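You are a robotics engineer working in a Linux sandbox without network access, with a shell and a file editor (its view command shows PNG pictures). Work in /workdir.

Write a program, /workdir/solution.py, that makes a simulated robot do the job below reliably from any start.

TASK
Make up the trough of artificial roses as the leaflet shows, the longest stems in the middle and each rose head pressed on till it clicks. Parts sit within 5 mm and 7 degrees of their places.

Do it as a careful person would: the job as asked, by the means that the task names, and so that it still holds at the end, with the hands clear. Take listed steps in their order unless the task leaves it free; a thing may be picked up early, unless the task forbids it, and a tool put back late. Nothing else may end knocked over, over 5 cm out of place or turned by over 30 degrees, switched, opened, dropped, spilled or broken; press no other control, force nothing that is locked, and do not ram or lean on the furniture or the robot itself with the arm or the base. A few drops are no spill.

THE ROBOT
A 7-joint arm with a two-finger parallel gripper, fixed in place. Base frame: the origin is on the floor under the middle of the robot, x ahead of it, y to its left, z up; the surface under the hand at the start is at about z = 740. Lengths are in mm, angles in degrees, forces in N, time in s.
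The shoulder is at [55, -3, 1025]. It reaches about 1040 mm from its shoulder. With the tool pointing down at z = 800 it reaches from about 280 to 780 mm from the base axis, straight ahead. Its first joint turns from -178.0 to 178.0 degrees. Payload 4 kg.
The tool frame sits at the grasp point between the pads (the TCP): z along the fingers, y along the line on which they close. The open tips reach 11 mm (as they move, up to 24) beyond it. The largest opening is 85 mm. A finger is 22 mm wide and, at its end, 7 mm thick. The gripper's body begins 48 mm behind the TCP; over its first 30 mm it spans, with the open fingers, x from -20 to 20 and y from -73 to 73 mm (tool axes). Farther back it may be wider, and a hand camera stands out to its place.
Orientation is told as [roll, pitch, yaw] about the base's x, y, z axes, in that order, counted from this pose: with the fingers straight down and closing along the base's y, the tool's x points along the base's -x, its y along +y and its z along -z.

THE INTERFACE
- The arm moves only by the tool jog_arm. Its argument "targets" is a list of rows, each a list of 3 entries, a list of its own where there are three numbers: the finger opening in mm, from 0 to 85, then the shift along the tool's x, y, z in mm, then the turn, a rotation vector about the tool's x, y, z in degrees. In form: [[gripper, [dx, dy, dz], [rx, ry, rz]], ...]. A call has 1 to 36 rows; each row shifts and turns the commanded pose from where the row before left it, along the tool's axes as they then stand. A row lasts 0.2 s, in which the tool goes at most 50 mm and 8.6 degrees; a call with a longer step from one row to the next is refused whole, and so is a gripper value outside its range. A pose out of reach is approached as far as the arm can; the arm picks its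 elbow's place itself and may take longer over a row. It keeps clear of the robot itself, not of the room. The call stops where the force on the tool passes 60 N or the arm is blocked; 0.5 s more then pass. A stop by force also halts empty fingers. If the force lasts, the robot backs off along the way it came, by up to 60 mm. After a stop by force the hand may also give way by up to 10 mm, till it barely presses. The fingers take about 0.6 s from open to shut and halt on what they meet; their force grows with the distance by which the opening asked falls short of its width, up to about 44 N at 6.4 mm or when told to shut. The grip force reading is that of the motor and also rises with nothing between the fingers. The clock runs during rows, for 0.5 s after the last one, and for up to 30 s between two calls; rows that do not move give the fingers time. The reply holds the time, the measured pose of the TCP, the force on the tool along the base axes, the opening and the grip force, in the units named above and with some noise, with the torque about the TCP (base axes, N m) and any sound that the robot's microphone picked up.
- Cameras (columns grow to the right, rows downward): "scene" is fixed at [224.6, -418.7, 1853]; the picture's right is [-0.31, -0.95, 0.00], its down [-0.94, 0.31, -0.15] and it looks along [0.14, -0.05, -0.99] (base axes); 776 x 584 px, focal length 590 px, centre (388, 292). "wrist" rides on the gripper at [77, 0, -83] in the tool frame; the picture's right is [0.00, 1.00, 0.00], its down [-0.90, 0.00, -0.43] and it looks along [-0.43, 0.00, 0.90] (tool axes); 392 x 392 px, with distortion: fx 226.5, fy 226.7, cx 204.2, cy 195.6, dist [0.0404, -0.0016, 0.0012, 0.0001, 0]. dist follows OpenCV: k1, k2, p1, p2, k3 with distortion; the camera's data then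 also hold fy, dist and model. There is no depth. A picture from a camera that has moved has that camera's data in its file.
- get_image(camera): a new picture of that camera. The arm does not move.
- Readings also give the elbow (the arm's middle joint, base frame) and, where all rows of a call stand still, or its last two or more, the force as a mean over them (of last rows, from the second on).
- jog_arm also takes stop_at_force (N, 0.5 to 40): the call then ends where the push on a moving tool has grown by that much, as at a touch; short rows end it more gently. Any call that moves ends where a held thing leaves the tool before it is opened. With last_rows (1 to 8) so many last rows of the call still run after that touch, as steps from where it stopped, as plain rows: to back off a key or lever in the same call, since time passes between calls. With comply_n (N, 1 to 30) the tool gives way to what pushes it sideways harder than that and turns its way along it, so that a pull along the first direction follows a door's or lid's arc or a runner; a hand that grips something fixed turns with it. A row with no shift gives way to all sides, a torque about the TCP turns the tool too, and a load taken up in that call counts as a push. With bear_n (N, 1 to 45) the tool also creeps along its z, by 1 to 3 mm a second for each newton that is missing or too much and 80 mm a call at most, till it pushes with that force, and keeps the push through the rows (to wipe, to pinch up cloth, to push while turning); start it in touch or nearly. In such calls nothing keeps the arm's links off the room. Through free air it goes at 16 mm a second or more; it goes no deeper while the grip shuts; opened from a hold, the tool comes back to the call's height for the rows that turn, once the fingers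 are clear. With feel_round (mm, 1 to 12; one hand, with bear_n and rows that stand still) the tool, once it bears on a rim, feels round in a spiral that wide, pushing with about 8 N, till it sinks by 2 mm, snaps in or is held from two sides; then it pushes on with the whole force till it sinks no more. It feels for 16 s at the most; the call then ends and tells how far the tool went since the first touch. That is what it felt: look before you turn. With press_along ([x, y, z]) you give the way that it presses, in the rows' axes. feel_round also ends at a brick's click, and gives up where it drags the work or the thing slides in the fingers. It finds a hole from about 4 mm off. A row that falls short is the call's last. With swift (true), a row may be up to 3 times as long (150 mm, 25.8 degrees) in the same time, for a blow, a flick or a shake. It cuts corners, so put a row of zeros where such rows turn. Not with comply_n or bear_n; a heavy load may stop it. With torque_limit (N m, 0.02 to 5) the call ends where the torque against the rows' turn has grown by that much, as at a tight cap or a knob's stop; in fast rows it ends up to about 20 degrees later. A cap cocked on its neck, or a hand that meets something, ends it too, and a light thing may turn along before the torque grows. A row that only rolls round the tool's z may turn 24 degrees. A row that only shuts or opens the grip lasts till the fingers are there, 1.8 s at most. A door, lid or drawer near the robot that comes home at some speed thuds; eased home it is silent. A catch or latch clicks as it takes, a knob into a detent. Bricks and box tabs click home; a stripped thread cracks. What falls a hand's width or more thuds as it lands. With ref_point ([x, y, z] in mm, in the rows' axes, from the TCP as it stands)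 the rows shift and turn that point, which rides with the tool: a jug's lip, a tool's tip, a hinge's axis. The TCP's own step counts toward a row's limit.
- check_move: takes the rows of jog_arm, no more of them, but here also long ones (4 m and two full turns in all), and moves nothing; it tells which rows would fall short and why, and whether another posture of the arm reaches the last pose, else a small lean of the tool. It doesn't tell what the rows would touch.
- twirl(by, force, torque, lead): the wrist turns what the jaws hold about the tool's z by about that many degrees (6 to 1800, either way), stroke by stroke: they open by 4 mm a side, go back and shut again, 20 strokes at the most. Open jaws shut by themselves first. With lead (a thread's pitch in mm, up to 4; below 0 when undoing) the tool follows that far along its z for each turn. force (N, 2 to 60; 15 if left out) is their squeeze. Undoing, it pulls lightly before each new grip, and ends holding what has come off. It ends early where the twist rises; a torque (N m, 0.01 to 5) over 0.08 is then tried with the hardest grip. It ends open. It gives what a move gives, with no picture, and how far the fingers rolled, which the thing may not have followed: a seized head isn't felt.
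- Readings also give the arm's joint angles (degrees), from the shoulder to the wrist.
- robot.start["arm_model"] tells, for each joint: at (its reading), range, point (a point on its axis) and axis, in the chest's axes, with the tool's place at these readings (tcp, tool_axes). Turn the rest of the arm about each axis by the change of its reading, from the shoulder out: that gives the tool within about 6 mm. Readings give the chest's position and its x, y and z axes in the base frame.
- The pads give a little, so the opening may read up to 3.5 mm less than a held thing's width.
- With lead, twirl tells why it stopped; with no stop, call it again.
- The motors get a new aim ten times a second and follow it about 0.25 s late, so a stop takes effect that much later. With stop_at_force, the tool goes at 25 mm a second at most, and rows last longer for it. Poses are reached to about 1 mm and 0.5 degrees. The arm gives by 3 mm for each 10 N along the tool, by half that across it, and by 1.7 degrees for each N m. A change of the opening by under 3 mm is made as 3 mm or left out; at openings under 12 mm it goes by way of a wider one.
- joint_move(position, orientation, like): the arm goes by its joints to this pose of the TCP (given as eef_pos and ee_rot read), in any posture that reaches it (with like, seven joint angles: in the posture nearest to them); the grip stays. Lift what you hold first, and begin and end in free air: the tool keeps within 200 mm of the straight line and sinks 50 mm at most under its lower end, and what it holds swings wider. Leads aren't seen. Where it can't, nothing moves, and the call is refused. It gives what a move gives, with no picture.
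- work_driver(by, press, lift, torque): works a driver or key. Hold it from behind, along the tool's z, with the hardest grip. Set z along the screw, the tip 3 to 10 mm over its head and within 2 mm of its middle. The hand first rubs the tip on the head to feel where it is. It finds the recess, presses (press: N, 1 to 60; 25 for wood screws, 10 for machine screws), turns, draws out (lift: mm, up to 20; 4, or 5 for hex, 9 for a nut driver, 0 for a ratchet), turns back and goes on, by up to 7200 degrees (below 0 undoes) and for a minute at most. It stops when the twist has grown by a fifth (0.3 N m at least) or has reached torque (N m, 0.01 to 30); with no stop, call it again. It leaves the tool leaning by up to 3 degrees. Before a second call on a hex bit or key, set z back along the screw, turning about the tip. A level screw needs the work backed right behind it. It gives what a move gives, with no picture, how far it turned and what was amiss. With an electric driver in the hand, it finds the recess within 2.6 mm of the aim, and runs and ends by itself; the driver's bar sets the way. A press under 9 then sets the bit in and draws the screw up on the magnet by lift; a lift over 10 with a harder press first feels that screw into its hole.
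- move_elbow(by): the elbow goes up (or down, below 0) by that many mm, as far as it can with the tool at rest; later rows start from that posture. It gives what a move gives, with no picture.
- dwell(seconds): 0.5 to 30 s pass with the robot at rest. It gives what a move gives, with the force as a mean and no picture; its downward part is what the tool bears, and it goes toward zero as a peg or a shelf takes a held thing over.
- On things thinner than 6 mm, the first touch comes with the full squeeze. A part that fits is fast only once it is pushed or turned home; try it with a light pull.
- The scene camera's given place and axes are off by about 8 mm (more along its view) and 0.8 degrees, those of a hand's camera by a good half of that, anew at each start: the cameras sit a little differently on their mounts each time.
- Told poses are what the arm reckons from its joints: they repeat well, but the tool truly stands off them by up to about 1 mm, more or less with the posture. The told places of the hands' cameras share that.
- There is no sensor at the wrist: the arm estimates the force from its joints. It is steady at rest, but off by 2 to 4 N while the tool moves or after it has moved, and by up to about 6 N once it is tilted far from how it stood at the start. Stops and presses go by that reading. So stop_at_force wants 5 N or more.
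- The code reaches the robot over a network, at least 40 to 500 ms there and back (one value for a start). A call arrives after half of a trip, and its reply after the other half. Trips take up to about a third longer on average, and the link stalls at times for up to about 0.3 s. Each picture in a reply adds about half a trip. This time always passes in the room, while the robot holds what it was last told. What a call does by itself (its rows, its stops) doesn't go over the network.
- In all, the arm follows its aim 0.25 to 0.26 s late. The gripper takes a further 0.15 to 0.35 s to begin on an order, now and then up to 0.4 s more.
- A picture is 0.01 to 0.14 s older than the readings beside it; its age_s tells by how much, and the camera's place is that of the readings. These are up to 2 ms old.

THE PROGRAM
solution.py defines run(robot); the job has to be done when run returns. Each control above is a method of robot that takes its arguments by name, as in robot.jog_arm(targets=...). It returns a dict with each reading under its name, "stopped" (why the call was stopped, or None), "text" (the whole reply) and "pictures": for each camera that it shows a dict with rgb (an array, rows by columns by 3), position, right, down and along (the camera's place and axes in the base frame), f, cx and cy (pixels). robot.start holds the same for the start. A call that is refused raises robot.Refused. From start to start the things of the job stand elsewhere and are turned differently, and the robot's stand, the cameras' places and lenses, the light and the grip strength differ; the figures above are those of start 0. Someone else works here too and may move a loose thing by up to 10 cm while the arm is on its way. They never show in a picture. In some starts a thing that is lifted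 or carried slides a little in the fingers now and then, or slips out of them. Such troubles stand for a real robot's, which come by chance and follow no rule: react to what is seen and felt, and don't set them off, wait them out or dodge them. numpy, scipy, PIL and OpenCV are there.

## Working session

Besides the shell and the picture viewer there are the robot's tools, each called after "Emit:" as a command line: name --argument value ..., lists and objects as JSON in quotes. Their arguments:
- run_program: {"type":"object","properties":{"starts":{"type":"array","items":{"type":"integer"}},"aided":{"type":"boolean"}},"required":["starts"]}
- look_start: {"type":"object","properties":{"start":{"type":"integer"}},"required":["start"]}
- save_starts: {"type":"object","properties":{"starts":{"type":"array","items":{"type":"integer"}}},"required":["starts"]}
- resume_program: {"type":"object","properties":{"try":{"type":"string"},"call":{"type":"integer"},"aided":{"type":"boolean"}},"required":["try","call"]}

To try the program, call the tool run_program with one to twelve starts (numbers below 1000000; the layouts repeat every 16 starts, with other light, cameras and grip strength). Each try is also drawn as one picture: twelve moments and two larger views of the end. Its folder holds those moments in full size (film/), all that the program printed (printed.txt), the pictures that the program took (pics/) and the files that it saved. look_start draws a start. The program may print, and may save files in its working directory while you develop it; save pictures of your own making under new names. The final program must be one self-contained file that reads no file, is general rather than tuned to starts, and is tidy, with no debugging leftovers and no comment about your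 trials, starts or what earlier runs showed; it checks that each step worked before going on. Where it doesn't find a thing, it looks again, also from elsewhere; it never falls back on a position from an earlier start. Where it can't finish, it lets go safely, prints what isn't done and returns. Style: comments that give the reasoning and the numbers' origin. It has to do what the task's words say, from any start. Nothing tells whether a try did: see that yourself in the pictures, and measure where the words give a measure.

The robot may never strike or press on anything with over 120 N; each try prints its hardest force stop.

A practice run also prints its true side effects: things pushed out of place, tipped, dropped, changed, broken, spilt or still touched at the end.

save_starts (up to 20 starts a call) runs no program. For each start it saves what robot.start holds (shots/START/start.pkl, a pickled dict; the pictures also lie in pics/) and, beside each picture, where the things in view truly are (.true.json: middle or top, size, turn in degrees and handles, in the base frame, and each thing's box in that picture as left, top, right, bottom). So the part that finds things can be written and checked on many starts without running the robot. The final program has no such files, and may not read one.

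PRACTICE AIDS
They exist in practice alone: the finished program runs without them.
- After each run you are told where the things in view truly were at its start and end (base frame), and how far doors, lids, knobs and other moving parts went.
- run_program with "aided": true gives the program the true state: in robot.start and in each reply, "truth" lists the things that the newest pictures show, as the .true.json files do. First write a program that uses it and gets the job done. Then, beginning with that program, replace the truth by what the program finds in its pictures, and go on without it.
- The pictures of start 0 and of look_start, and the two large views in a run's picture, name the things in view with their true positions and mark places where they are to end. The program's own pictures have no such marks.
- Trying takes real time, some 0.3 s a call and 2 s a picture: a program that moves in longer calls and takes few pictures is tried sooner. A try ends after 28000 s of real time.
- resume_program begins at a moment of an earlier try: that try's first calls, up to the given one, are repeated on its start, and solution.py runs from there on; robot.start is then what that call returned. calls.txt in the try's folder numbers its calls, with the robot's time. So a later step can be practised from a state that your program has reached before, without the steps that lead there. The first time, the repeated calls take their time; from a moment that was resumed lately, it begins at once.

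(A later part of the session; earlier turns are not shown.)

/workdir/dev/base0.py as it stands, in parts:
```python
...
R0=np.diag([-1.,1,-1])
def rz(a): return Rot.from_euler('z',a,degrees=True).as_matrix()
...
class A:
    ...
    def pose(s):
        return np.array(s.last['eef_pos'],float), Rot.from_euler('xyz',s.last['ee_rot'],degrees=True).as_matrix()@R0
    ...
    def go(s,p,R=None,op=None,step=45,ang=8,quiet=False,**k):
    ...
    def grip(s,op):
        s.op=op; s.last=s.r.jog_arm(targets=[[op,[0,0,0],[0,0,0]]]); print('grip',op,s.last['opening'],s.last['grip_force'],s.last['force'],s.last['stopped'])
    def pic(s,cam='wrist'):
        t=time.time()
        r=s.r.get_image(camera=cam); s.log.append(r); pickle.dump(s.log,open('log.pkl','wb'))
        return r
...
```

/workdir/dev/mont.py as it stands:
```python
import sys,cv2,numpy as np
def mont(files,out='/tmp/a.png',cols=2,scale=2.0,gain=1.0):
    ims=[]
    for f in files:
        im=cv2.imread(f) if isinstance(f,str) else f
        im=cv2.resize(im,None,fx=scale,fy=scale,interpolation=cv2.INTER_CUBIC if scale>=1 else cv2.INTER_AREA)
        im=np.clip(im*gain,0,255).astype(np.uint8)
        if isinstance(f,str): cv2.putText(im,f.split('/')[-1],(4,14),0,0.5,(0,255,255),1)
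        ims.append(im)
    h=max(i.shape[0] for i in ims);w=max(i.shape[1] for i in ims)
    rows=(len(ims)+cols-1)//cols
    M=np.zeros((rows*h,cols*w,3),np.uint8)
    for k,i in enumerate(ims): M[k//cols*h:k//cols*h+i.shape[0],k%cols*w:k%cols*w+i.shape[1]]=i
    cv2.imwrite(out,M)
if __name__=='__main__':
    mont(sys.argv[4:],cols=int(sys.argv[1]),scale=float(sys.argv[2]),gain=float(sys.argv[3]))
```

Emit:
run_program --starts '[0]' --aided true

```text
start 0: the program ran to its end; ended at 73 s after 63 calls; force stops 0; side effects: none; picture: runs/005_start0/film.png
truly, at the start (base frame, mm): moss block middle [416.0, -408.0, 774.0], turned -107.0 degrees; moss block middle [447.0, -653.0, 774.0], turned -135.0 degrees; short stem middle [530.0, -183.0, 815.0], turned -135.0 degrees; medium stem middle [585.0, -237.0, 831.0], turned -135.0 degrees; long stem middle [590.0, -349.0, 845.0], turned -135.0 degrees; long stem middle [532.0, -290.0, 846.0], turned -135.0 degrees; medium stem middle [642.0, -294.0, 831.0], turned -135.0 degrees; short stem middle [476.0, -236.0, 815.0], turned -135.0 degrees; yellow rose head middle [219.0, -601.0, 787.0], turned -135.0 degrees; pink rose head middle [223.0, -711.0, 787.0], turned -135.0 degrees; white rose head middle [163.0, -545.0, 787.0], turned -135.0 degrees; white rose head middle [166.0, -654.0, 787.0], turned -135.0 degrees; pink rose head middle [109.0, -598.0, 787.0], turned -135.0 degrees; yellow rose head middle [276.0, -658.0, 787.0], turned -135.0 degrees; flower kit board middle [414.0, -484.0, 758.0], turned -135.0 degrees; flower trough middle [450.0, -521.0, 772.0], turned -135.0 degrees
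truly, at the end (base frame, mm): moss block middle [416.0, -408.0, 774.0], turned -107.0 degrees; moss block middle [447.0, -653.0, 774.0], turned -135.0 degrees; short stem middle [530.0, -183.0, 815.0], turned -135.0 degrees; medium stem middle [586.0, -237.0, 831.0], turned -135.0 degrees; long stem middle [590.0, -349.0, 845.0], turned -135.0 degrees; long stem middle [532.0, -290.0, 846.0], turned -135.0 degrees; medium stem middle [642.0, -294.0, 831.0], turned -135.0 degrees; short stem middle [286.0, -559.0, 760.0], turned -28.0 degrees; yellow rose head middle [219.0, -601.0, 787.0], turned -135.0 degrees; pink rose head middle [223.0, -711.0, 787.0], turned -135.0 degrees; white rose head middle [163.0, -544.0, 787.0], turned -135.0 degrees; white rose head middle [166.0, -654.0, 787.0], turned -135.0 degrees; pink rose head middle [109.0, -597.0, 787.0], turned -135.0 degrees; yellow rose head middle [360.0, -612.0, 779.0], turned -134.0 degrees; flower trough middle [450.0, -521.0, 772.0], turned -135.0 degrees; flower kit board middle [414.0, -484.0, 758.0], turned -135.0 degrees
o [ 276. -658.  850.] err [0.3 0.3 0.7] [-0.1 -0.1  0.2] None F [0.0, 1.1, 1.2] op 64.8 j [-82.0, 70.3, -48.3, 32.3, 44.6, 87.0, -76.3] t 53.3 1.1
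go [ 276. -658.  805.] err [-1.2 -0.1 -0.6] [ 0.3  0.3 -0.4] None F [-0.5, -0.7, 0.4] op 64.8 j [-82.4, 73.0, -46.5, 34.8, 44.5, 82.6, -77.6] t 54.6 1.3
grip 0 44.0 44.0 [-1.3, -0.9, 2.9] None
go [ 276. -658.  960.] err [-0.7  0.6 -0.7] [-0.1 -0.   0.3] None F [-0.7, -0.6, 1.2] op 44.0 j [-74.1, 68.8, -43.2, 7.9, 41.5, 105.3, -66.2] t 58.6 3.1
     yellow rose head [219.0, -601.0, 787.0] -135.0 0 [765.0, 809.0]
     yellow rose head [276.0, -657.0, 942.0] -134.0 1 [919.0, 964.0]
go [ 358.7 -612.5  960. ] err [ 0.6 -1.4  1.3] [-0.1  0.  -0.3] None F [-0.5, -0.3, -0.7] op 44.0 j [-69.8, 65.6, -47.6, 18.1, 43.4, 101.5, -79.0] t 60.0 1.2
go [ 358.7 -612.5  935. ] err [-0.3  0.6 -0.1] [-0.1 -0.1 -0.3] None F [0.8, -1.6, 1.4] op 44.0 j [-72.5, 65.1, -47.7, 26.3, 42.5, 96.0, -82.1] t 60.9 1.3
     short stem [530.0, -183.0, 815.0] -135.0 0 [753.0, 878.0]
     short stem [286.0, -559.0, 760.0] -28.0 81 [725.0, 796.0]
     yellow rose head [219.0, -601.0, 787.0] -135.0 0 [765.0, 809.0]
     yellow rose head [359.0, -611.0, 917.0] -135.0 1 [894.0, 940.0]
go [ 358.7 -612.5  890. ] err [-0.4  0.5 -0.9] [ 0.  -0.1  0.2] None F [-0.4, -0.6, 0.1] op 44.0 j [-74.6, 66.3, -46.9, 33.5, 41.9, 89.3, -84.0] t 64.9 4.7
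clock: 64.9
eef_pos: [358.3, -612.0, 889.1]
ee_rot: [-0.1, -0.1, 45.2]
force: [-0.4, -0.6, 0.1]
wrist_torque: [0.17, -0.4, 0.25]
opening: 44.0
grip_force: 43.7
joint angles: [-74.6, 66.3, -46.9, 33.5, 41.9, 89.3, -84.0]
elbow: [155.0, -372.0, 1198.0]
joints allow a turn about the tool's z of: [100.0, -260.0]
chest position: [-0.1, -0.1, 1024.7]
chest axes: [[1.0, 0.0, 0.0], [0.0, 1.0, 0.0], [0.0, 0.0, 1.0]]
     short stem [530.0, -183.0, 815.0] -135.0 0 [753.0, 878.0]
     short stem [286.0, -559.0, 760.0] -28.0 81 [725.0, 796.0]
     yellow rose head [219.0, -601.0, 787.0] -135.0 0 [765.0, 809.0]
     yellow rose head [359.0, -612.0, 872.0] -134.0 1 [849.0, 894.0]
grip 65 65.2 0.2 [-0.4, -0.5, 0.3] None
go [ 358.7 -612.5 1000. ] err [-0.3  1.9 -1.8] [-0.1 -0.1  0.2] None F [-1.4, -0.7, -0.6] op 65.2 j [-62.5, 66.1, 68.5, 2.1, -67.7, 112.9, -70.2] t 72.6 6.7
     short stem [530.0, -183.0, 815.0] -135.0 0 [753.0, 878.0]
     short stem [286.0, -559.0, 760.0] -28.0 81 [725.0, 796.0]
     yellow rose head [219.0, -601.0, 787.0] -135.0 0 [765.0, 809.0]
     yellow rose head [360.0, -612.0, 779.0] -134.0 0 [757.0, 801.0]
```

```bash
cd /workdir; cut -c1-170 runs/005_start0/printed.txt | grep -v -E "^(chest|elbow|joints|ee_rot|joint an)" | head -100; python3 dev/mont.py 5 0.9 1.3 $(ls runs/005_start0/pics/*wrist.png | tail -n +2| head -20)
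```

```text
go [ 447. -653.  950.] err [-35.7  55.5  13.6] [-0.1 -0.2 -8.8] None F [0.5, 0.3, 0.2] op 68.4 j [-59.7, 69.7, 0.0, 1.2, -0.1, 108.8, -84.1] t 2.7 3.1
go [ 447. -653.  799.] err [-26.1  39.9 112.8] [-0.6 -0.  -6.2] None F [-1.5, 0.8, 0.3] op 68.4 j [-59.4, 73.5, 7.1, 2.0, -6.7, 103.9, -81.5] t 6.2 4.1
grip 44 44.4 0.1 [-1.4, 0.8, 0.0] None
go [ 447. -653.  880.] err [-25.1  38.6  29.7] [-0.7 -0.5 -5.7] None F [-0.5, -1.3, 1.1] op 44.4 j [-59.4, 73.0, 6.9, 3.7, -6.8, 102.5, -80.8] t 9.2 1.4
     moss block [416.0, -408.0, 774.0] -107.0 0 [749.0, 799.0]
     moss block [447.0, -653.0, 774.0] -135.0 0 [749.0, 799.0]
go [ 395.5 -575.7  880. ] err [-0.3 -0.6  0. ] [-0.1  0.1 -0. ] None F [-0.2, -0.3, -0.6] op 44.4 j [-58.0, 58.1, 6.0, 42.4, -5.1, 79.7, -72.9] t 11.7 1.8
go [ 395.5 -575.7  855. ] err [ 0.1  0.3 -0.9] [ 0.1  0.1 -0. ] None F [-1.9, 0.2, -0.5] op 44.4 j [-57.8, 59.1, 6.1, 45.0, -5.3, 76.1, -72.8] t 12.6 1.5
     moss block [416.0, -408.0, 774.0] -107.0 0 [749.0, 799.0]
     moss block [447.0, -653.0, 774.0] -135.0 0 [749.0, 799.0]
     flower trough [450.0, -521.0, 772.0] -135.0 0 [749.0, 795.0]
go [ 395.5 -575.7  816. ] err [0.5 0.7 1. ] [-0.1  0.1 -0.1] None F [0.3, 0.2, 2.0] op 44.4 j [-57.6, 61.1, 6.2, 47.8, -5.7, 71.3, -72.6] t 16.2 5.0
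clock: 16.2
eef_pos: [396.0, -575.0, 817.0]
force: [0.3, 0.2, 2.0]
wrist_torque: [-0.32, -0.28, 0.03]
opening: 44.4
grip_force: 0.1
     moss block [416.0, -408.0, 774.0] -107.0 0 [749.0, 799.0]
     moss block [447.0, -653.0, 774.0] -135.0 0 [749.0, 799.0]
     flower trough [450.0, -521.0, 772.0] -135.0 0 [749.0, 795.0]
grip 62 62.4 0.0 [0.8, 0.4, 1.1] None
     moss block [416.0, -408.0, 774.0] -107.0 0 [749.0, 799.0]
     moss block [447.0, -653.0, 774.0] -135.0 0 [749.0, 799.0]
     flower trough [450.0, -521.0, 772.0] -135.0 0 [749.0, 795.0]
go [ 395.5 -575.7  860. ] err [-0.4 -0.7  0.1] [-0.1 -0.   0. ] None F [-0.1, 1.6, 0.3] op 62.4 j [-57.7, 58.8, 6.6, 44.6, -5.7, 76.7, -72.6] t 18.6 0.7
grip 0 0.0 35.3 [-1.2, 1.3, -0.5] None
go [ 377.8 -593.4  815. ] err [-0.3  0.1 -0.1] [0. 0. 0.] None F [-0.5, -1.6, 0.8] op 0.0 j [-59.7, 62.4, 6.6, 45.2, -6.1, 72.7, -70.4] t 23.6 3.0
clock: 23.6
eef_pos: [377.5, -593.3, 814.9]
force: [-0.5, -1.6, 0.8]
wrist_torque: [0.14, -0.38, 0.06]
opening: 0.0
grip_force: 35.7
     moss block [416.0, -408.0, 774.0] -107.0 0 [749.0, 799.0]
     moss block [447.0, -653.0, 774.0] -135.0 0 [749.0, 799.0]
     flower trough [450.0, -521.0, 772.0] -135.0 0 [749.0, 795.0]
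go [ 395.5 -575.7  900. ] err [-0.5  0.5  0.7] [ 0.2 -0.2 -0. ] None F [-2.4, 0.5, 0.4] op 85.2 j [-57.8, 57.3, 7.2, 40.3, -6.4, 82.7, -72.4] t 25.3 1.5
     moss block [416.0, -408.0, 774.0] -107.0 0 [749.0, 799.0]
     moss block [447.0, -653.0, 774.0] -135.0 0 [749.0, 799.0]
     flower trough [450.0, -521.0, 772.0] -135.0 0 [749.0, 795.0]
go [ 395.5 -575.7 1000. ] err [ 0.1 -0.4 -0.2] [-0.1  0.1 -0. ] None F [0.0, 1.3, 1.1] op 85.2 j [-58.6, 58.5, 8.0, 19.6, -6.9, 102.1, -73.6] t 27.1 1.7
go [ 476. -236. 1000.] err [ 0.4  0.5 -0.1] [-0.4  0.1 -0.1] None F [0.6, 0.9, -0.7] op 40.4 j [-27.0, 25.1, 3.7, 82.9, -1.2, 72.0, -104.3] t 29.4 2.5
go [ 476. -236.  900.] err [ 0.5 -0.2 -0.2] [0.4 0.  0. ] None F [-0.4, -0.5, 0.4] op 40.4 j [-27.3, 31.2, 4.1, 92.6, -2.9, 56.5, -102.6] t 30.8 1.4
go [ 476. -236.  865.] err [-0.3 -0.1  0. ] [-0.2 -0.1  0. ] None F [-2.1, 0.0, 0.6] op 40.4 j [-26.7, 33.8, 4.5, 95.7, -3.1, 50.5, -102.7] t 31.8 0.9
grip 0 6.8 42.8 [-2.0, 2.3, 0.7] None
go [ 476. -236. 1040.] err [ 0.1 -0.6  0.5] [-0.3 -0.1  0. ] None F [-1.8, -0.9, -0.8] op 6.8 j [-26.6, 23.6, 4.8, 77.5, -1.8, 78.8, -103.7] t 34.8 2.8
     short stem [530.0, -183.0, 815.0] -135.0 0 [753.0, 878.0]
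     short stem [480.0, -240.0, 991.0] -135.0 0 [929.0, 1054.0]
go [ 358.7 -612.5 1040. ] err [ 8.  27.5 -0.6] [-0.1 -0.1 -0.1] None F [-0.7, 0.0, 0.0] op 6.8 j [-62.3, 62.5, 7.7, 2.9, -7.5, 114.5, -72.4] t 37.9 4.6
go [ 358.7 -612.5  925. ] err [ 0.3  0.5 -0.1] [-0.2 -0.2 -0.1] None F [-0.8, -0.1, 1.0] op 6.8 j [-62.3, 60.1, 7.8, 29.8, -6.8, 90.0, -68.9] t 39.5 2.2
     moss block [416.0, -408.0, 774.0] -107.0 0 [749.0, 799.0]
     moss block [447.0, -653.0, 774.0] -135.0 0 [749.0, 799.0]
     short stem [530.0, -183.0, 815.0] -135.0 0 [753.0, 878.0]
     short stem [362.0, -615.0, 876.0] -135.0 0 [813.0, 938.0]
go [ 358.7 -612.5  865. ] err [0.8 0.2 4. ] [0.1 0.1 0.4] None F [-0.1, 1.1, 5.3] op 6.8 j [-61.9, 61.9, 7.8, 36.3, -6.9, 82.2, -68.0] t 43.3 5.5
clock: 43.3
eef_pos: [359.5, -612.3, 869.0]
force: [-0.1, 1.1, 5.3]
wrist_torque: [-0.02, -0.07, 0.19]
opening: 6.8
grip_force: 42.8
     moss block [416.0, -408.0, 774.0] -107.0 0 [749.0, 799.0]
     moss block [447.0, -653.0, 774.0] -135.0 0 [749.0, 799.0]
     short stem [530.0, -183.0, 815.0] -135.0 0 [753.0, 878.0]
     short stem [362.0, -615.0, 819.0] -135.0 0 [757.0, 882.0]
grip 40 40.0 0.1 [0.4, 0.0, -0.1] None
go [ 358.7 -612.5  920. ] err [-0.5  0.6 -3.9] [ 0.1  0.1 -0.2] None F [-1.6, 0.4, 1.0] op 40.0 j [-62.2, 60.7, 8.2, 30.3, -7.2, 89.5, -68.9] t 46.3 2.1
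     moss block [416.0, -408.0, 774.0] -107.0 0 [749.0, 799.0]
     moss block [447.0, -653.0, 774.0] -135.0 0 [749.0, 799.0]
     short stem [530.0, -183.0, 815.0] -135.0 0 [753.0, 878.0]
     short stem [286.0, -559.0, 760.0] -28.0 81 [725.0, 796.0]
go [ 358.7 -612.5 1000. ] err [ 0.2  1.7 -0.8] [-0.3 -0.3  0.1] None F [-0.5, 0.9, 1.5] op 40.0 j [-64.5, 67.4, -45.9, 2.1, 45.2, 110.8, -72.0] t 50.1 3.7
     moss block [416.0, -408.0, 774.0] -107.0 0 [749.0, 799.0]
     moss block [447.0, -653.0, 774.0] -135.0 0 [749.0, 799.0]
     short stem [530.0, -183.0, 815.0] -135.0 0 [753.0, 878.0]
     short stem [286.0, -559.0, 760.0] -28.0 81 [725.0, 796.0]
go [ 276. -658. 1000.] err [82.8 47.3 -0.8] [-0.3 -0.3  0.1] None F [-0.5, 1.0, 1.4] op 64.8 j [-64.5, 67.4, -45.9, 2.1, 45.2, 110.8, -72.0] t 51.6 0.8
go [ 276. -658.  850.] err [0.3 0.3 0.7] [-0.1 -0.1  0.2] None F [0.0, 1.1, 1.2] op 64.8 j [-82.0, 70.3, -48.3, 32.3, 44.6, 87.0, -76.3] t 53.3 1.1
go [ 276. -658.  805.] err [-1.2 -0.1 -0.6] [ 0.3  0.3 -0.4] None F [-0.5, -0.7, 0.4] op 64.8 j [-82.4, 73.0, -46.5, 34.8, 44.5, 82.6, -77.6] t 54.6 1.3
grip 0 44.0 44.0 [-1.3, -0.9, 2.9] None
go [ 276. -658.  960.] err [-0.7  0.6 -0.7] [-0.1 -0.   0.3] None F [-0.7, -0.6, 1.2] op 44.0 j [-74.1, 68.8, -43.2, 7.9, 41.5, 105.3, -66.2] t 58.6 3.1
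     yellow rose head [219.0, -601.0, 787.0] -135.0 0 [765.0, 809.0]
     yellow rose head [276.0, -657.0, 942.0] -134.0 1 [919.0, 964.0]
go [ 358.7 -612.5  960. ] err [ 0.6 -1.4  1.3] [-0.1  0.  -0.3] None F [-0.5, -0.3, -0.7] op 44.0 j [-69.8, 65.6, -47.6, 18.1, 43.4, 101.5, -79.0] t 60.0 1.2
go [ 358.7 -612.5  935. ] err [-0.3  0.6 -0.1] [-0.1 -0.1 -0.3] None F [0.8, -1.6, 1.4] op 44.0 j [-72.5, 65.1, -47.7, 26.3, 42.5, 96.0, -82.1] t 60.9 1.3
     short stem [530.0, -183.0, 815.0] -135.0 0 [753.0, 878.0]
     short stem [286.0, -559.0, 760.0] -28.0 81 [725.0, 796.0]
     yellow rose head [219.0, -601.0, 787.0] -135.0 0 [765.0, 809.0]
     yellow rose head [359.0, -611.0, 917.0] -135.0 1 [894.0, 940.0]
go [ 358.7 -612.5  890. ] err [-0.4  0.5 -0.9] [ 0.  -0.1  0.2] None F [-0.4, -0.6, 0.1] op 44.0 j [-74.6, 66.3, -46.9, 33.5, 41.9, 89.3, -84.0] t 64.9 4.7
clock: 64.9
eef_pos: [358.3, -612.0, 889.1]
force: [-0.4, -0.6, 0.1]
wrist_torque: [0.17, -0.4, 0.25]
opening: 44.0
grip_force: 43.7
     short stem [530.0, -183.0, 815.0] -135.0 0 [753.0, 878.0]
     short stem [286.0, -559.0, 760.0] -28.0 81 [725.0, 796.0]
     yellow rose head [219.0, -601.0, 787.0] -135.0 0 [765.0, 809.0]
```

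View /tmp/a.png

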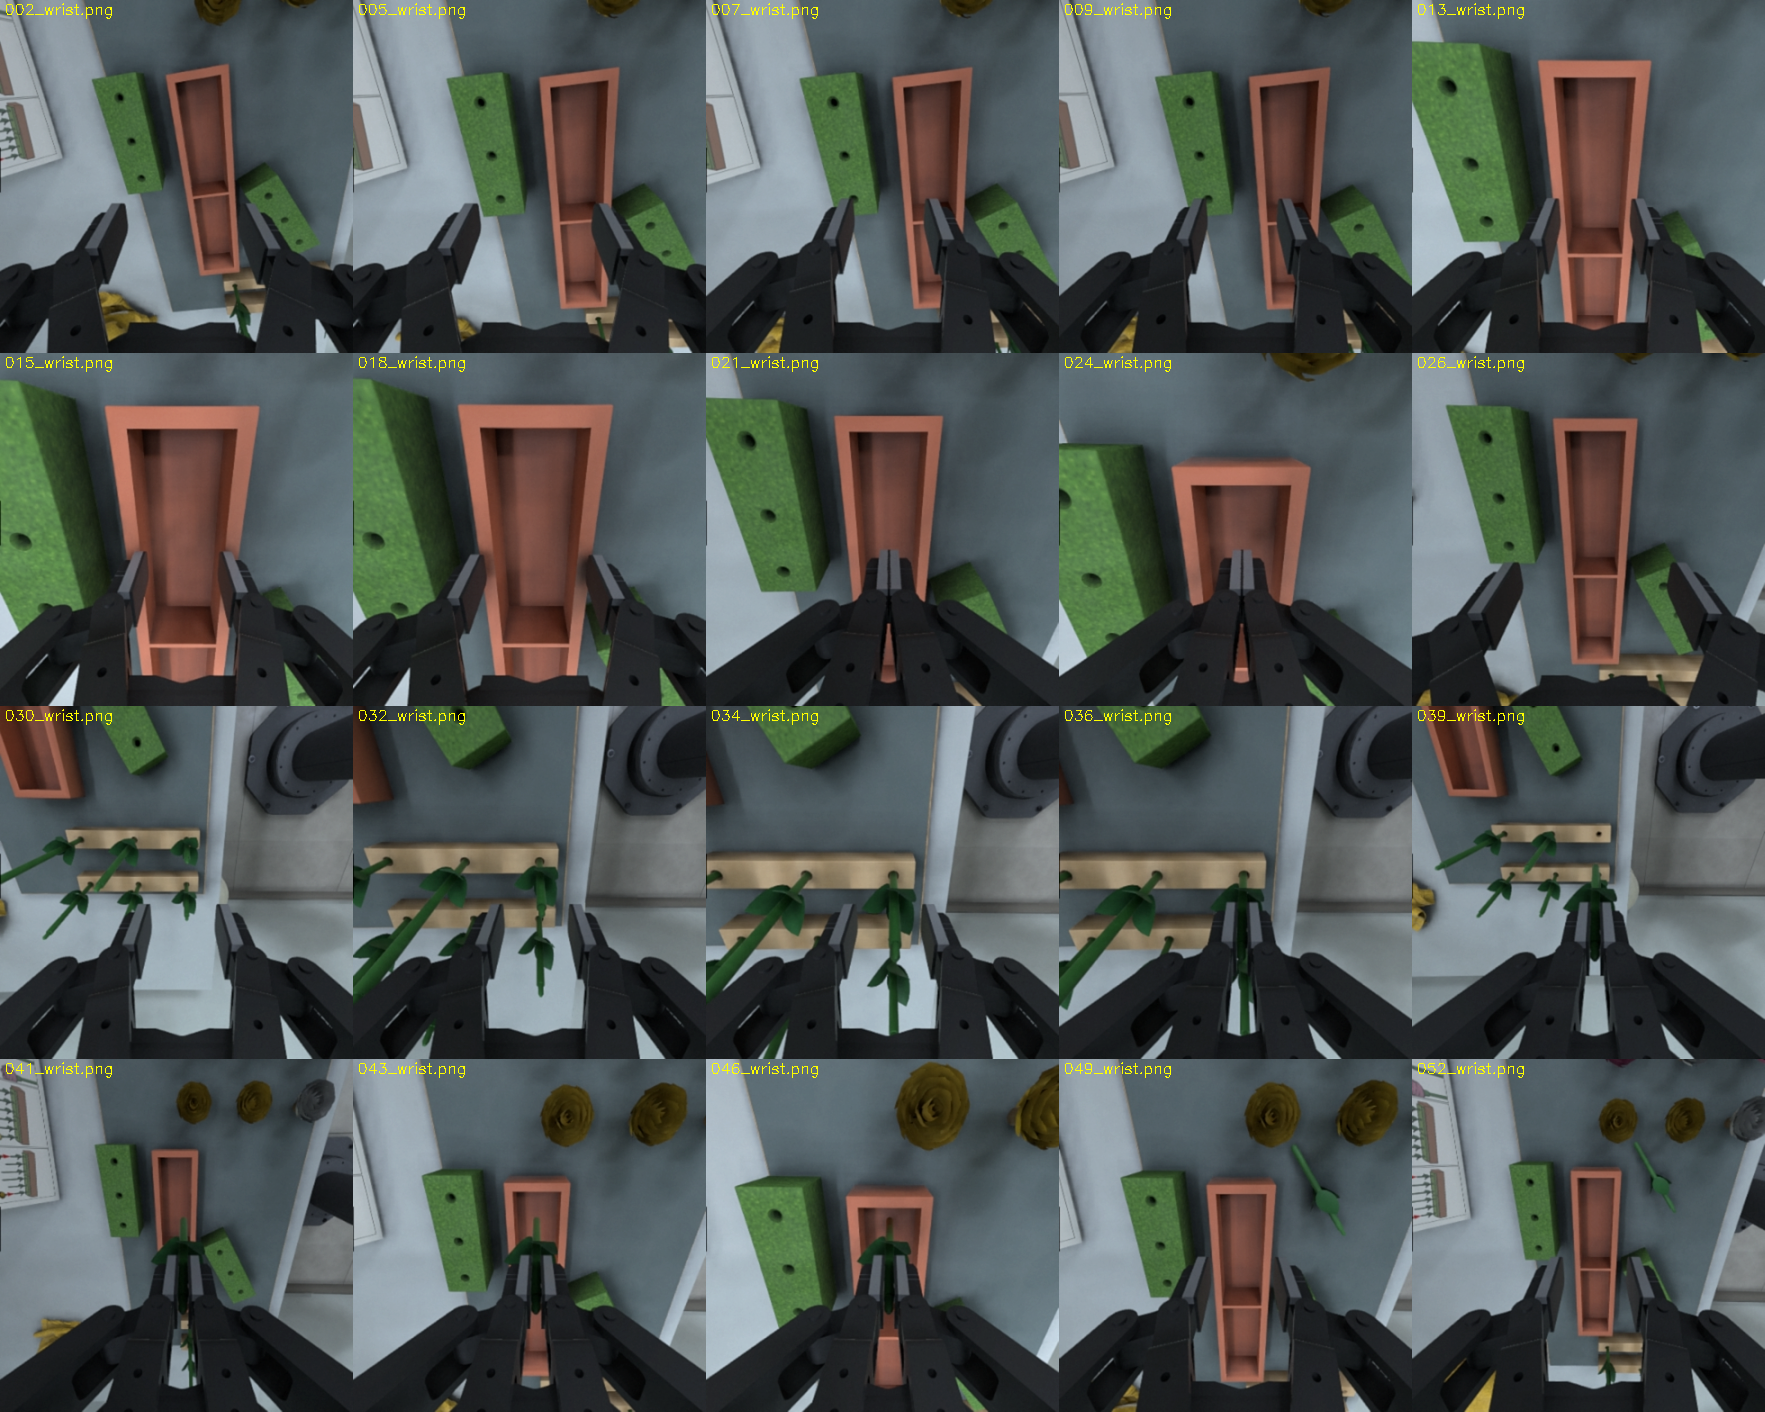

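```bash
cd /workdir; python3 - <<'E'
import json
for t in json.load(open('shots/1/pics/000_scene.true.json'))['things']: print(t['name'],t['centre'],t['tilt'])
E
cat >> dev/base0.py <<'E'
    def fine(s,p,R,n=3):
        for i in range(n):
            q,Q=s.pose()
            if np.linalg.norm(q-p)<0.3: break
            s.go(p,R,quiet=True); q,Q=s.pose(); print('   fine',(q-p).round(1),np.round(Rot.from_matrix(Q@R.T).as_rotvec(degrees=True),1))
def show(r,names):
    for t in r['truth']:
        if any(n in t['name'] for n in names): print('    ',t['name'],t['centre'],t['yaw'],t['tilt'],t['foot_top_z'])
def brief(r): print('  |',' '.join(l for l in r['text'].split('\n') if not l.startswith(('chest','elbow','joint'))))
E
cat dev/base0.py > solution.py; cat >> solution.py <<'E'
def run(robot):
    a=A(robot)
    u=np.array([-1,-1,0])/2**.5; v=np.array([1,-1,0])/2**.5; Z=np.array([0,0,1.])
    T=np.array([450.3,-379.6,0])
    R=rz(45)@R0
    b=T+95*u+91*v
    a.go(b+Z*900,R,op=68); a.pic()
    a.go(b+Z*803,R); a.fine(b+Z*803,R); a.pic()
    a.grip(40); a.pic()
    a.go(b+Z*880,R); show(a.pic(),['moss'])
    c=T+76.5*u
    a.go(c+Z*880,R); a.go(c+Z*858,R); a.fine(c+Z*858,R); show(a.pic(),['moss','trough'])
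    r=a.go(c+Z*821,R,step=4,stop_at_force=8); brief(r); show(a.pic(),['moss','trough'])
    a.grip(62); show(a.pic(),['moss','trough'])
    a.go(c+Z*860,R); a.grip(0); a.pic()
    a.go(c+25*u+Z*850,R)
    r=a.go(c+25*u+Z*815,R,step=4,stop_at_force=15); brief(r); show(a.pic(),['moss','trough'])
    a.go(c+Z*900,R,op=85); show(a.pic(),['moss','trough'])
    # stem
    s=T-220*u-188*v
    a.go(c+Z*1000,R);a.go(s+Z*1000,R,op=30)
    a.go(s+Z*865,R); a.pic()
    a.grip(0); a.pic()
    a.go(s+Z*1040,R); show(a.pic(),['short'])
    h=c+50*u
    a.go(h+Z*1040,R)
    a.go(h+Z*925,R); a.fine(h+Z*925,R); show(a.pic(),['short','moss'])
    for z in (910,900,890,880,870,860):
        r=a.go(h+Z*z,R,step=2,stop_at_force=15); brief(r)
        if r['stopped']: break
    show(a.pic(),['short','moss'])
    a.grip(30); a.go(h+Z*920,R); show(a.pic(),['short','moss'])
    a.go(h+Z*1000,R); show(a.pic(),['short','moss'])
    # head
    g=T+220*u-26*v
    a.go(g+Z*1000,R,op=65); a.go(g+Z*850,R); a.pic()
    a.go(g+Z*805,R); a.pic()
    a.grip(0); a.pic()
    a.go(g+Z*960,R); show(a.pic(),['yellow'])
    a.go(h+Z*960,R); a.pic()
    a.go(h+Z*935,R); a.fine(h+Z*935,R); show(a.pic(),['yellow','short'])
    for z in (930,925,920,915,910,905,900,895):
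        r=a.go(h+Z*z,R,step=2,stop_at_force=25); brief(r)
        if r['stopped']: break
    show(a.pic(),['yellow','short'])
    a.grip(65); a.go(h+Z*1000,R); show(a.pic(),['yellow','short']); a.pic('scene')
E
```

```text
moss block [582.0, -377.0, 774.0] 0
moss block [447.0, -511.0, 774.0] 0
short stem [530.0, -42.0, 815.0] 0
medium stem [585.0, -96.0, 831.0] 2
long stem [590.0, -208.0, 845.0] 0
long stem [533.0, -151.0, 845.0] 0
medium stem [642.0, -153.0, 831.0] 2
short stem [476.0, -95.0, 815.0] 0
yellow rose head [219.0, -460.0, 787.0] 0
pink rose head [223.0, -569.0, 787.0] 0
white rose head [163.0, -403.0, 787.0] 0
white rose head [166.0, -513.0, 787.0] 0
pink rose head [110.0, -456.0, 787.0] 0
yellow rose head [276.0, -516.0, 787.0] 0
flower trough [450.0, -380.0, 772.0] 0
flower kit board [414.0, -343.0, 758.0] 0
```

Emit:
run_program --starts '[1]' --aided true

```text
start 1: the program ran to its end; ended at 77 s after 80 calls; force stops 1, the hardest at 60 N; side effects: none; picture: runs/006_start1/film.png
truly, at the start (base frame, mm): moss block middle [582.0, -377.0, 774.0], turned -135.0 degrees; moss block middle [447.0, -511.0, 774.0], turned -135.0 degrees; short stem middle [530.0, -42.0, 815.0], turned -135.0 degrees; medium stem middle [585.0, -96.0, 831.0], turned -135.0 degrees; long stem middle [590.0, -208.0, 845.0], turned -135.0 degrees; long stem middle [533.0, -151.0, 845.0], turned -135.0 degrees; medium stem middle [642.0, -153.0, 831.0], turned -135.0 degrees; short stem middle [476.0, -95.0, 815.0], turned -135.0 degrees; yellow rose head middle [219.0, -460.0, 787.0], turned -135.0 degrees; pink rose head middle [223.0, -569.0, 787.0], turned -135.0 degrees; white rose head middle [163.0, -403.0, 787.0], turned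 -135.0 degrees; white rose head middle [166.0, -513.0, 787.0], turned -135.0 degrees; pink rose head middle [110.0, -456.0, 787.0], turned -135.0 degrees; yellow rose head middle [276.0, -516.0, 787.0], turned -135.0 degrees; flower trough middle [450.0, -380.0, 772.0], turned -135.0 degrees; flower kit board middle [414.0, -343.0, 758.0], turned -135.0 degrees
truly, at the end (base frame, mm): moss block middle [582.0, -377.0, 774.0], turned -135.0 degrees; moss block middle [396.0, -434.0, 782.0], turned -136.0 degrees; short stem middle [530.0, -42.0, 815.0], turned -135.0 degrees; medium stem middle [586.0, -96.0, 831.0], turned -135.0 degrees; long stem middle [590.0, -208.0, 845.0], turned -135.0 degrees; long stem middle [533.0, -151.0, 845.0], turned -135.0 degrees; medium stem middle [642.0, -153.0, 831.0], turned -135.0 degrees; short stem middle [362.0, -471.0, 836.0], turned -136.0 degrees; yellow rose head middle [219.0, -460.0, 787.0], turned -135.0 degrees; pink rose head middle [223.0, -569.0, 787.0], turned -135.0 degrees; white rose head middle [163.0, -403.0, 787.0], turned -135.0 degrees; white rose head middle [166.0, -513.0, 787.0], turned -135.0 degrees; pink rose head middle [110.0, -456.0, 787.0], turned -135.0 degrees; yellow rose head middle [359.0, -466.0, 910.0], turned -136.0 degrees; flower trough middle [450.0, -380.0, 772.0], turned -135.0 degrees; flower kit board middle [414.0, -343.0, 758.0], turned -135.0 degrees
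 -80.7] t 66.0 3.0
  | clock: 66.0 eef_pos: [361.5, -469.6, 928.3] ee_rot: [0.1, 0.2, 45.2] force: [0.2, -0.1, 7.2] wrist_torque: [-0.08, 0.19, 0.1] opening: 43.5 grip_force: 41.5
go [ 360.9 -469.   920. ] err [ 1.3 -1.   7.3] [-0.4 -0.5 -0.2] None F [0.9, 0.0, 18.0] op 43.5 j [-60.9, 39.2, -6.4, 72.5, 4.1, 68.0, -80.8] t 67.5 4.6
  | clock: 67.5 eef_pos: [362.2, -470.0, 927.3] ee_rot: [-0.6, -0.1, 44.8] force: [0.9, 0.0, 18.0] wrist_torque: [0.0, 0.32, 0.12] opening: 43.5 grip_force: 41.9
go [ 360.9 -469.   915. ] err [ 0.7 -1.  11.3] [-0.6 -0.4  0.3] None F [0.8, 1.5, 33.6] op 43.5 j [-60.8, 39.1, -6.2, 72.9, 4.3, 67.5, -80.4] t 69.5 5.8
  | clock: 69.5 eef_pos: [361.6, -470.0, 926.3] ee_rot: [-0.7, 0.2, 45.3] force: [0.8, 1.5, 33.6] wrist_torque: [0.16, 0.46, 0.07] opening: 43.5 grip_force: 41.5 heard: snap
go [ 360.9 -469.   910. ] err [ 2.4 -2.7  9.9] [-0.5 -0.2 -0.1] None F [1.2, -2.1, 48.9] op 43.5 j [-60.5, 39.9, -5.8, 72.6, 4.1, 67.2, -80.7] t 71.9 6.0
  | clock: 71.9 eef_pos: [363.3, -471.7, 919.9] ee_rot: [-0.5, 0.2, 44.9] force: [1.2, -2.1, 48.9] wrist_torque: [0.53, 0.2, 0.06] opening: 43.5 grip_force: 41.6
go [ 360.9 -469.   905. ] err [ -3.1   3.3 -14. ] [ 0.9  0.5 -0.1] stopped in row 8: the force on the tool passed its limit at 60 N (the readings are from after the stop); the commanded pose is now the measured one F [1.3, -1.2, 6.2] op 43.5 j [-60.6, 41.5, -5.5, 75.2, 3.9, 64.6, -80.3] t 74.2 6.1
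  | clock: 74.2 eef_pos: [357.8, -465.7, 891.0] ee_rot: [1.0, -0.3, 44.9] force: [1.3, -1.2, 6.2] wrist_torque: [0.2, 0.3, 0.03] opening: 43.5 grip_force: 29.1 stops so far: 1, the hardest at 60 N stopped in row 8: the force on the tool passed its limit at 60 N (the readings are from after the stop); the commanded pose is now the measured one
     short stem [530.0, -42.0, 815.0] -135.0 0 [753.0, 878.0]
     short stem [362.0, -471.0, 835.0] -136.0 2 [772.0, 899.0]
     yellow rose head [219.0, -460.0, 787.0] -135.0 0 [765.0, 809.0]
     yellow rose head [359.0, -466.0, 910.0] -136.0 2 [887.0, 933.0]
grip 65 65.5 0.1 [1.6, -1.4, 1.5] None
go [ 360.9 -469.  1000. ] err [ 0.   0.9 -1.7] [-0.1  0.2 -0.1] None F [0.4, -0.8, 1.3] op 65.5 j [-59.4, 36.2, -4.2, 64.3, 2.8, 79.6, -79.6] t 77.2 1.1
     short stem [530.0, -42.0, 815.0] -135.0 0 [753.0, 878.0]
     short stem [362.0, -471.0, 836.0] -136.0 2 [772.0, 899.0]
     yellow rose head [219.0, -460.0, 787.0] -135.0 0 [765.0, 809.0]
     yellow rose head [359.0, -466.0, 910.0] -136.0 2 [887.0, 933.0]
```

```bash
cd /workdir; sed -E 's/ j \[.*\] t / t /' runs/006_start1/printed.txt | grep -v "^  | clock.*grip_force: [0-9.]*$" | cut -c1-200 | head -78; python3 dev/mont.py 5 0.9 1.3 $(ls runs/006_start1/pics/*wrist.png | tail -n +3| head -25)
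```

```text
go [ 447.5 -511.1  900. ] err [0.3 0.  0. ] [ 0.1 -0.1 -0. ] None F [0.6, -0.2, 1.0] op 68.4 t 1.8 1.6
go [ 447.5 -511.1  803. ] err [0.3 0.1 0.4] [-0.  -0.1 -0. ] None F [0.0, 0.1, 1.0] op 68.4 t 3.1 1.1
   fine [-1.  -0.7  0. ] [ 0.1 -0.1 -0. ]
   fine [ 0.1  0.2 -0.3] [-0.4  0.2 -0.1]
   fine [ 0.7  0.6 -0.3] [ 0.4  0.2 -0.1]
grip 40 50.0 37.4 [0.7, -1.2, 0.7] None
go [ 447.5 -511.1  880. ] err [-0.9  0.2 -0.1] [ 0.1 -0.1 -0. ] None F [0.1, -2.8, 0.6] op 50.0 t 8.0 2.1
     moss block [582.0, -377.0, 774.0] -135.0 0 [749.0, 799.0]
     moss block [446.0, -512.0, 851.0] -135.0 0 [825.0, 876.0]
go [ 396.2 -433.7  880. ] err [-0.1  0.1 -0.7] [-0.  -0.1 -0. ] None F [1.1, -2.5, 1.3] op 50.0 t 9.5 2.9
go [ 396.2 -433.7  858. ] err [ 0.2 -0.6  1.5] [-0.1 -0.2 -0. ] None F [0.8, -1.7, 1.6] op 50.0 t 10.3 1.7
   fine [-0.6  0.5 -1.3] [-0.4  0.2  0. ]
   fine [ 0.4 -0.5 -0.2] [0.4 0.2 0. ]
   fine [-0.   0.5  0.3] [-0.  -0.1 -0. ]
     moss block [582.0, -377.0, 774.0] -135.0 0 [749.0, 799.0]
     moss block [396.0, -434.0, 830.0] -135.0 1 [805.0, 855.0]
     flower trough [450.0, -380.0, 772.0] -135.0 0 [749.0, 795.0]
go [ 396.2 -433.7  821. ] err [0.3 0.2 0.3] [-0.  -0.1 -0. ] None F [-0.7, 0.1, 2.5] op 50.0 t 15.3 5.4
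     moss block [582.0, -377.0, 774.0] -135.0 0 [749.0, 799.0]
     moss block [396.0, -434.0, 793.0] -135.0 0 [768.0, 818.0]
     flower trough [450.0, -380.0, 772.0] -135.0 0 [749.0, 795.0]
grip 62 62.3 0.1 [-0.6, 0.2, 2.8] None
     moss block [582.0, -377.0, 774.0] -135.0 0 [749.0, 799.0]
     moss block [396.0, -434.0, 782.0] -135.0 0 [757.0, 807.0]
     flower trough [450.0, -380.0, 772.0] -135.0 0 [749.0, 795.0]
go [ 396.2 -433.7  860. ] err [ 0.2 -0.2  1. ] [-0.1 -0.1 -0. ] None F [-0.5, -0.4, 0.0] op 62.3 t 17.5 0.8
grip 0 0.0 33.4 [0.2, -0.5, 1.2] None
go [ 378.5 -451.4  850. ] err [ 0.9 -0.1 -0.2] [0.4 0.1 0.1] None F [1.3, -0.9, -0.3] op 0.0 t 20.2 1.0
go [ 378.5 -451.4  815. ] err [ 0.2 -0.  15.8] [-0.4  0.2  0.1] stopped in row 8: the force on the tool changed by as much as was asked; the commanded pose now lies on the row's line, as far along as 
  | clock: 22.5 eef_pos: [378.7, -451.4, 830.8] ee_rot: [-0.1, 0.4, 45.1] force: [-1.4, -0.1, 2.8] wrist_torque: [-0.02, -0.27, 0.07] opening: 0.0 grip_force: 33.5 stopped in row 8: the force on the t
     moss block [582.0, -377.0, 774.0] -135.0 0 [749.0, 799.0]
     moss block [397.0, -435.0, 782.0] -135.0 0 [757.0, 807.0]
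     flower trough [450.0, -380.0, 772.0] -135.0 0 [749.0, 795.0]
go [ 396.2 -433.7  900. ] err [ 0.1 -0.2  0.2] [ 0.1  0.1 -0. ] None F [1.6, -1.4, 1.5] op 84.7 t 24.1 2.4
     moss block [582.0, -377.0, 774.0] -135.0 0 [749.0, 799.0]
     moss block [397.0, -435.0, 782.0] -135.0 0 [757.0, 807.0]
     flower trough [450.0, -380.0, 772.0] -135.0 0 [749.0, 795.0]
go [ 396.2 -433.7 1000. ] err [-0.6 -0.  -0.1] [0. 0. 0.] None F [0.5, -1.4, 0.8] op 84.7 t 25.4 1.2
go [ 472.9  -91.1 1000. ] err [ 0.2 -1.6  0.1] [-0.1 -0.1 -0. ] None F [0.4, -0.6, 2.9] op 30.4 t 28.4 2.3
go [472.9 -91.1 865. ] err [ 0.4  1.2 -0.5] [0. 0. 0.] None F [0.1, -0.6, 2.0] op 30.4 t 29.9 2.5
grip 0 6.8 41.5 [0.4, -1.0, 2.1] None
go [ 472.9  -91.1 1040. ] err [-0.3  0.4 -0.2] [ 0.2 -0.1  0. ] None F [1.1, -3.2, 1.6] op 6.8 t 33.4 2.9
     short stem [530.0, -42.0, 815.0] -135.0 0 [753.0, 878.0]
     short stem [475.0, -94.0, 991.0] -135.0 0 [928.0, 1053.0]
go [ 360.9 -469.  1040. ] err [-0.4 -1.4  0.5] [0.  0.  0.1] None F [0.7, -0.4, 1.5] op 6.8 t 36.0 3.8
go [ 360.9 -469.   925. ] err [ 0.1  1.3 -0.6] [-0.1  0.1 -0. ] None F [0.0, -0.8, 0.8] op 6.8 t 37.3 2.0
   fine [-0.1 -0.6  0.9] [-0.1 -0.   0. ]
   fine [-0.1 -0.3 -0.1] [-0.2  0.1  0. ]
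     moss block [582.0, -377.0, 774.0] -135.0 0 [749.0, 799.0]
     moss block [397.0, -435.0, 782.0] -135.0 0 [757.0, 807.0]
     short stem [530.0, -42.0, 815.0] -135.0 0 [753.0, 878.0]
     short stem [363.0, -473.0, 876.0] -135.0 0 [813.0, 938.0]
go [ 360.9 -469.   910. ] err [-0.5 -0.1  0.1] [0.3 0.1 0. ] None F [0.6, -4.0, 2.8] op 6.8 t 41.2 4.8
go [ 360.9 -469.   900. ] err [ 0.6  0.3 -1.2] [-0.1 -0.   0. ] None F [-2.2, -3.3, 2.8] op 6.8 t 43.1 5.2
go [ 360.9 -469.   890. ] err [ 0.1 -0.3  0.7] [0.4 0.1 0. ] None F [-0.1, -2.1, 2.3] op 6.8 t 44.7 4.3
go [ 360.9 -469.   880. ] err [ 0.6 -1.1  4.6] [ 0.1 -0.4  0.1] None F [-0.1, -0.2, 12.4] op 6.8 t 46.5 5.6
go [ 360.9 -469.   870. ] err [ 0.6 -0.9 14.8] [ 0.1 -0.2  0.1] stopped in row 7: the force on the tool changed by as much as was asked; the commanded pose now lies on the row's line, as far along as 
  | clock: 48.6 eef_pos: [361.5, -469.9, 884.8] ee_rot: [-0.1, -0.2, 45.1] force: [-0.1, 0.6, 5.5] wrist_torque: [-0.01, 0.11, 0.08] opening: 6.8 grip_force: 40.8 stopped in row 7: the force on the to
     moss block [582.0, -377.0, 774.0] -135.0 0 [749.0, 799.0]
     moss block [397.0, -435.0, 782.0] -135.0 0 [757.0, 807.0]
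     short stem [530.0, -42.0, 815.0] -135.0 0 [753.0, 878.0]
     short stem [364.0, -474.0, 835.0] -135.0 0 [773.0, 898.0]
grip 30 30.0 0.1 [-0.3, 1.0, 2.3] None
go [ 360.9 -469.   920. ] err [-0.4  0.7 -0.5] [-0.1  0.1 -0.4] None F [1.9, -1.8, 2.5] op 30.0 t 50.7 1.7
     moss block [582.0, -377.0, 774.0] -135.0 0 [749.0, 799.0]
     moss block [397.0, -435.0, 782.0] -135.0 0 [757.0, 807.0]
     short stem [530.0, -42.0, 815.0] -135.0 0 [753.0, 878.0]
     short stem [364.0, -474.0, 835.0] -135.0 0 [773.0, 898.0]
go [ 360.9 -469.  1000. ] err [-0.2 -1.1  0.1] [ 0.1 -0.3  0.1] None F [-0.2, -2.1, 1.4] op 30.0 t 51.8 1.0
     moss block [582.0, -377.0, 774.0] -135.0 0 [749.0, 799.0]
     moss block [397.0, -435.0, 782.0] -135.0 0 [757.0, 807.0]
     short stem [530.0, -42.0, 815.0] -135.0 0 [753.0, 878.0]
     short stem [364.0, -474.0, 835.0] -135.0 0 [773.0, 898.0]
go [ 276.4 -516.8 1000. ] err [ 0.  -0.5  0.4] [ 0.1 -0.2  0.1] None F [0.7, -1.1, 1.0] op 64.8 t 53.1 1.1
go [ 276.4 -516.8  850. ] err [0.  0.4 0.1] [-0.1  0.4  0.1] None F [0.9, -0.8, 2.7] op 64.8 t 54.5 1.5
go [ 276.4 -516.8  805. ] err [-0.6  0.1 -0.6] [0.1 0.  0.1] None F [-0.1, -0.5, 2.8] op 64.8 t 55.6 1.0
grip 0 43.5 41.8 [-0.5, -0.8, 2.7] None
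go [ 276.4 -516.8  960. ] err [0.  0.7 0.1] [-0.1 -0.1 -0.5] None F [1.3, -0.1, 0.0] op 43.5 t 58.9 2.4
```

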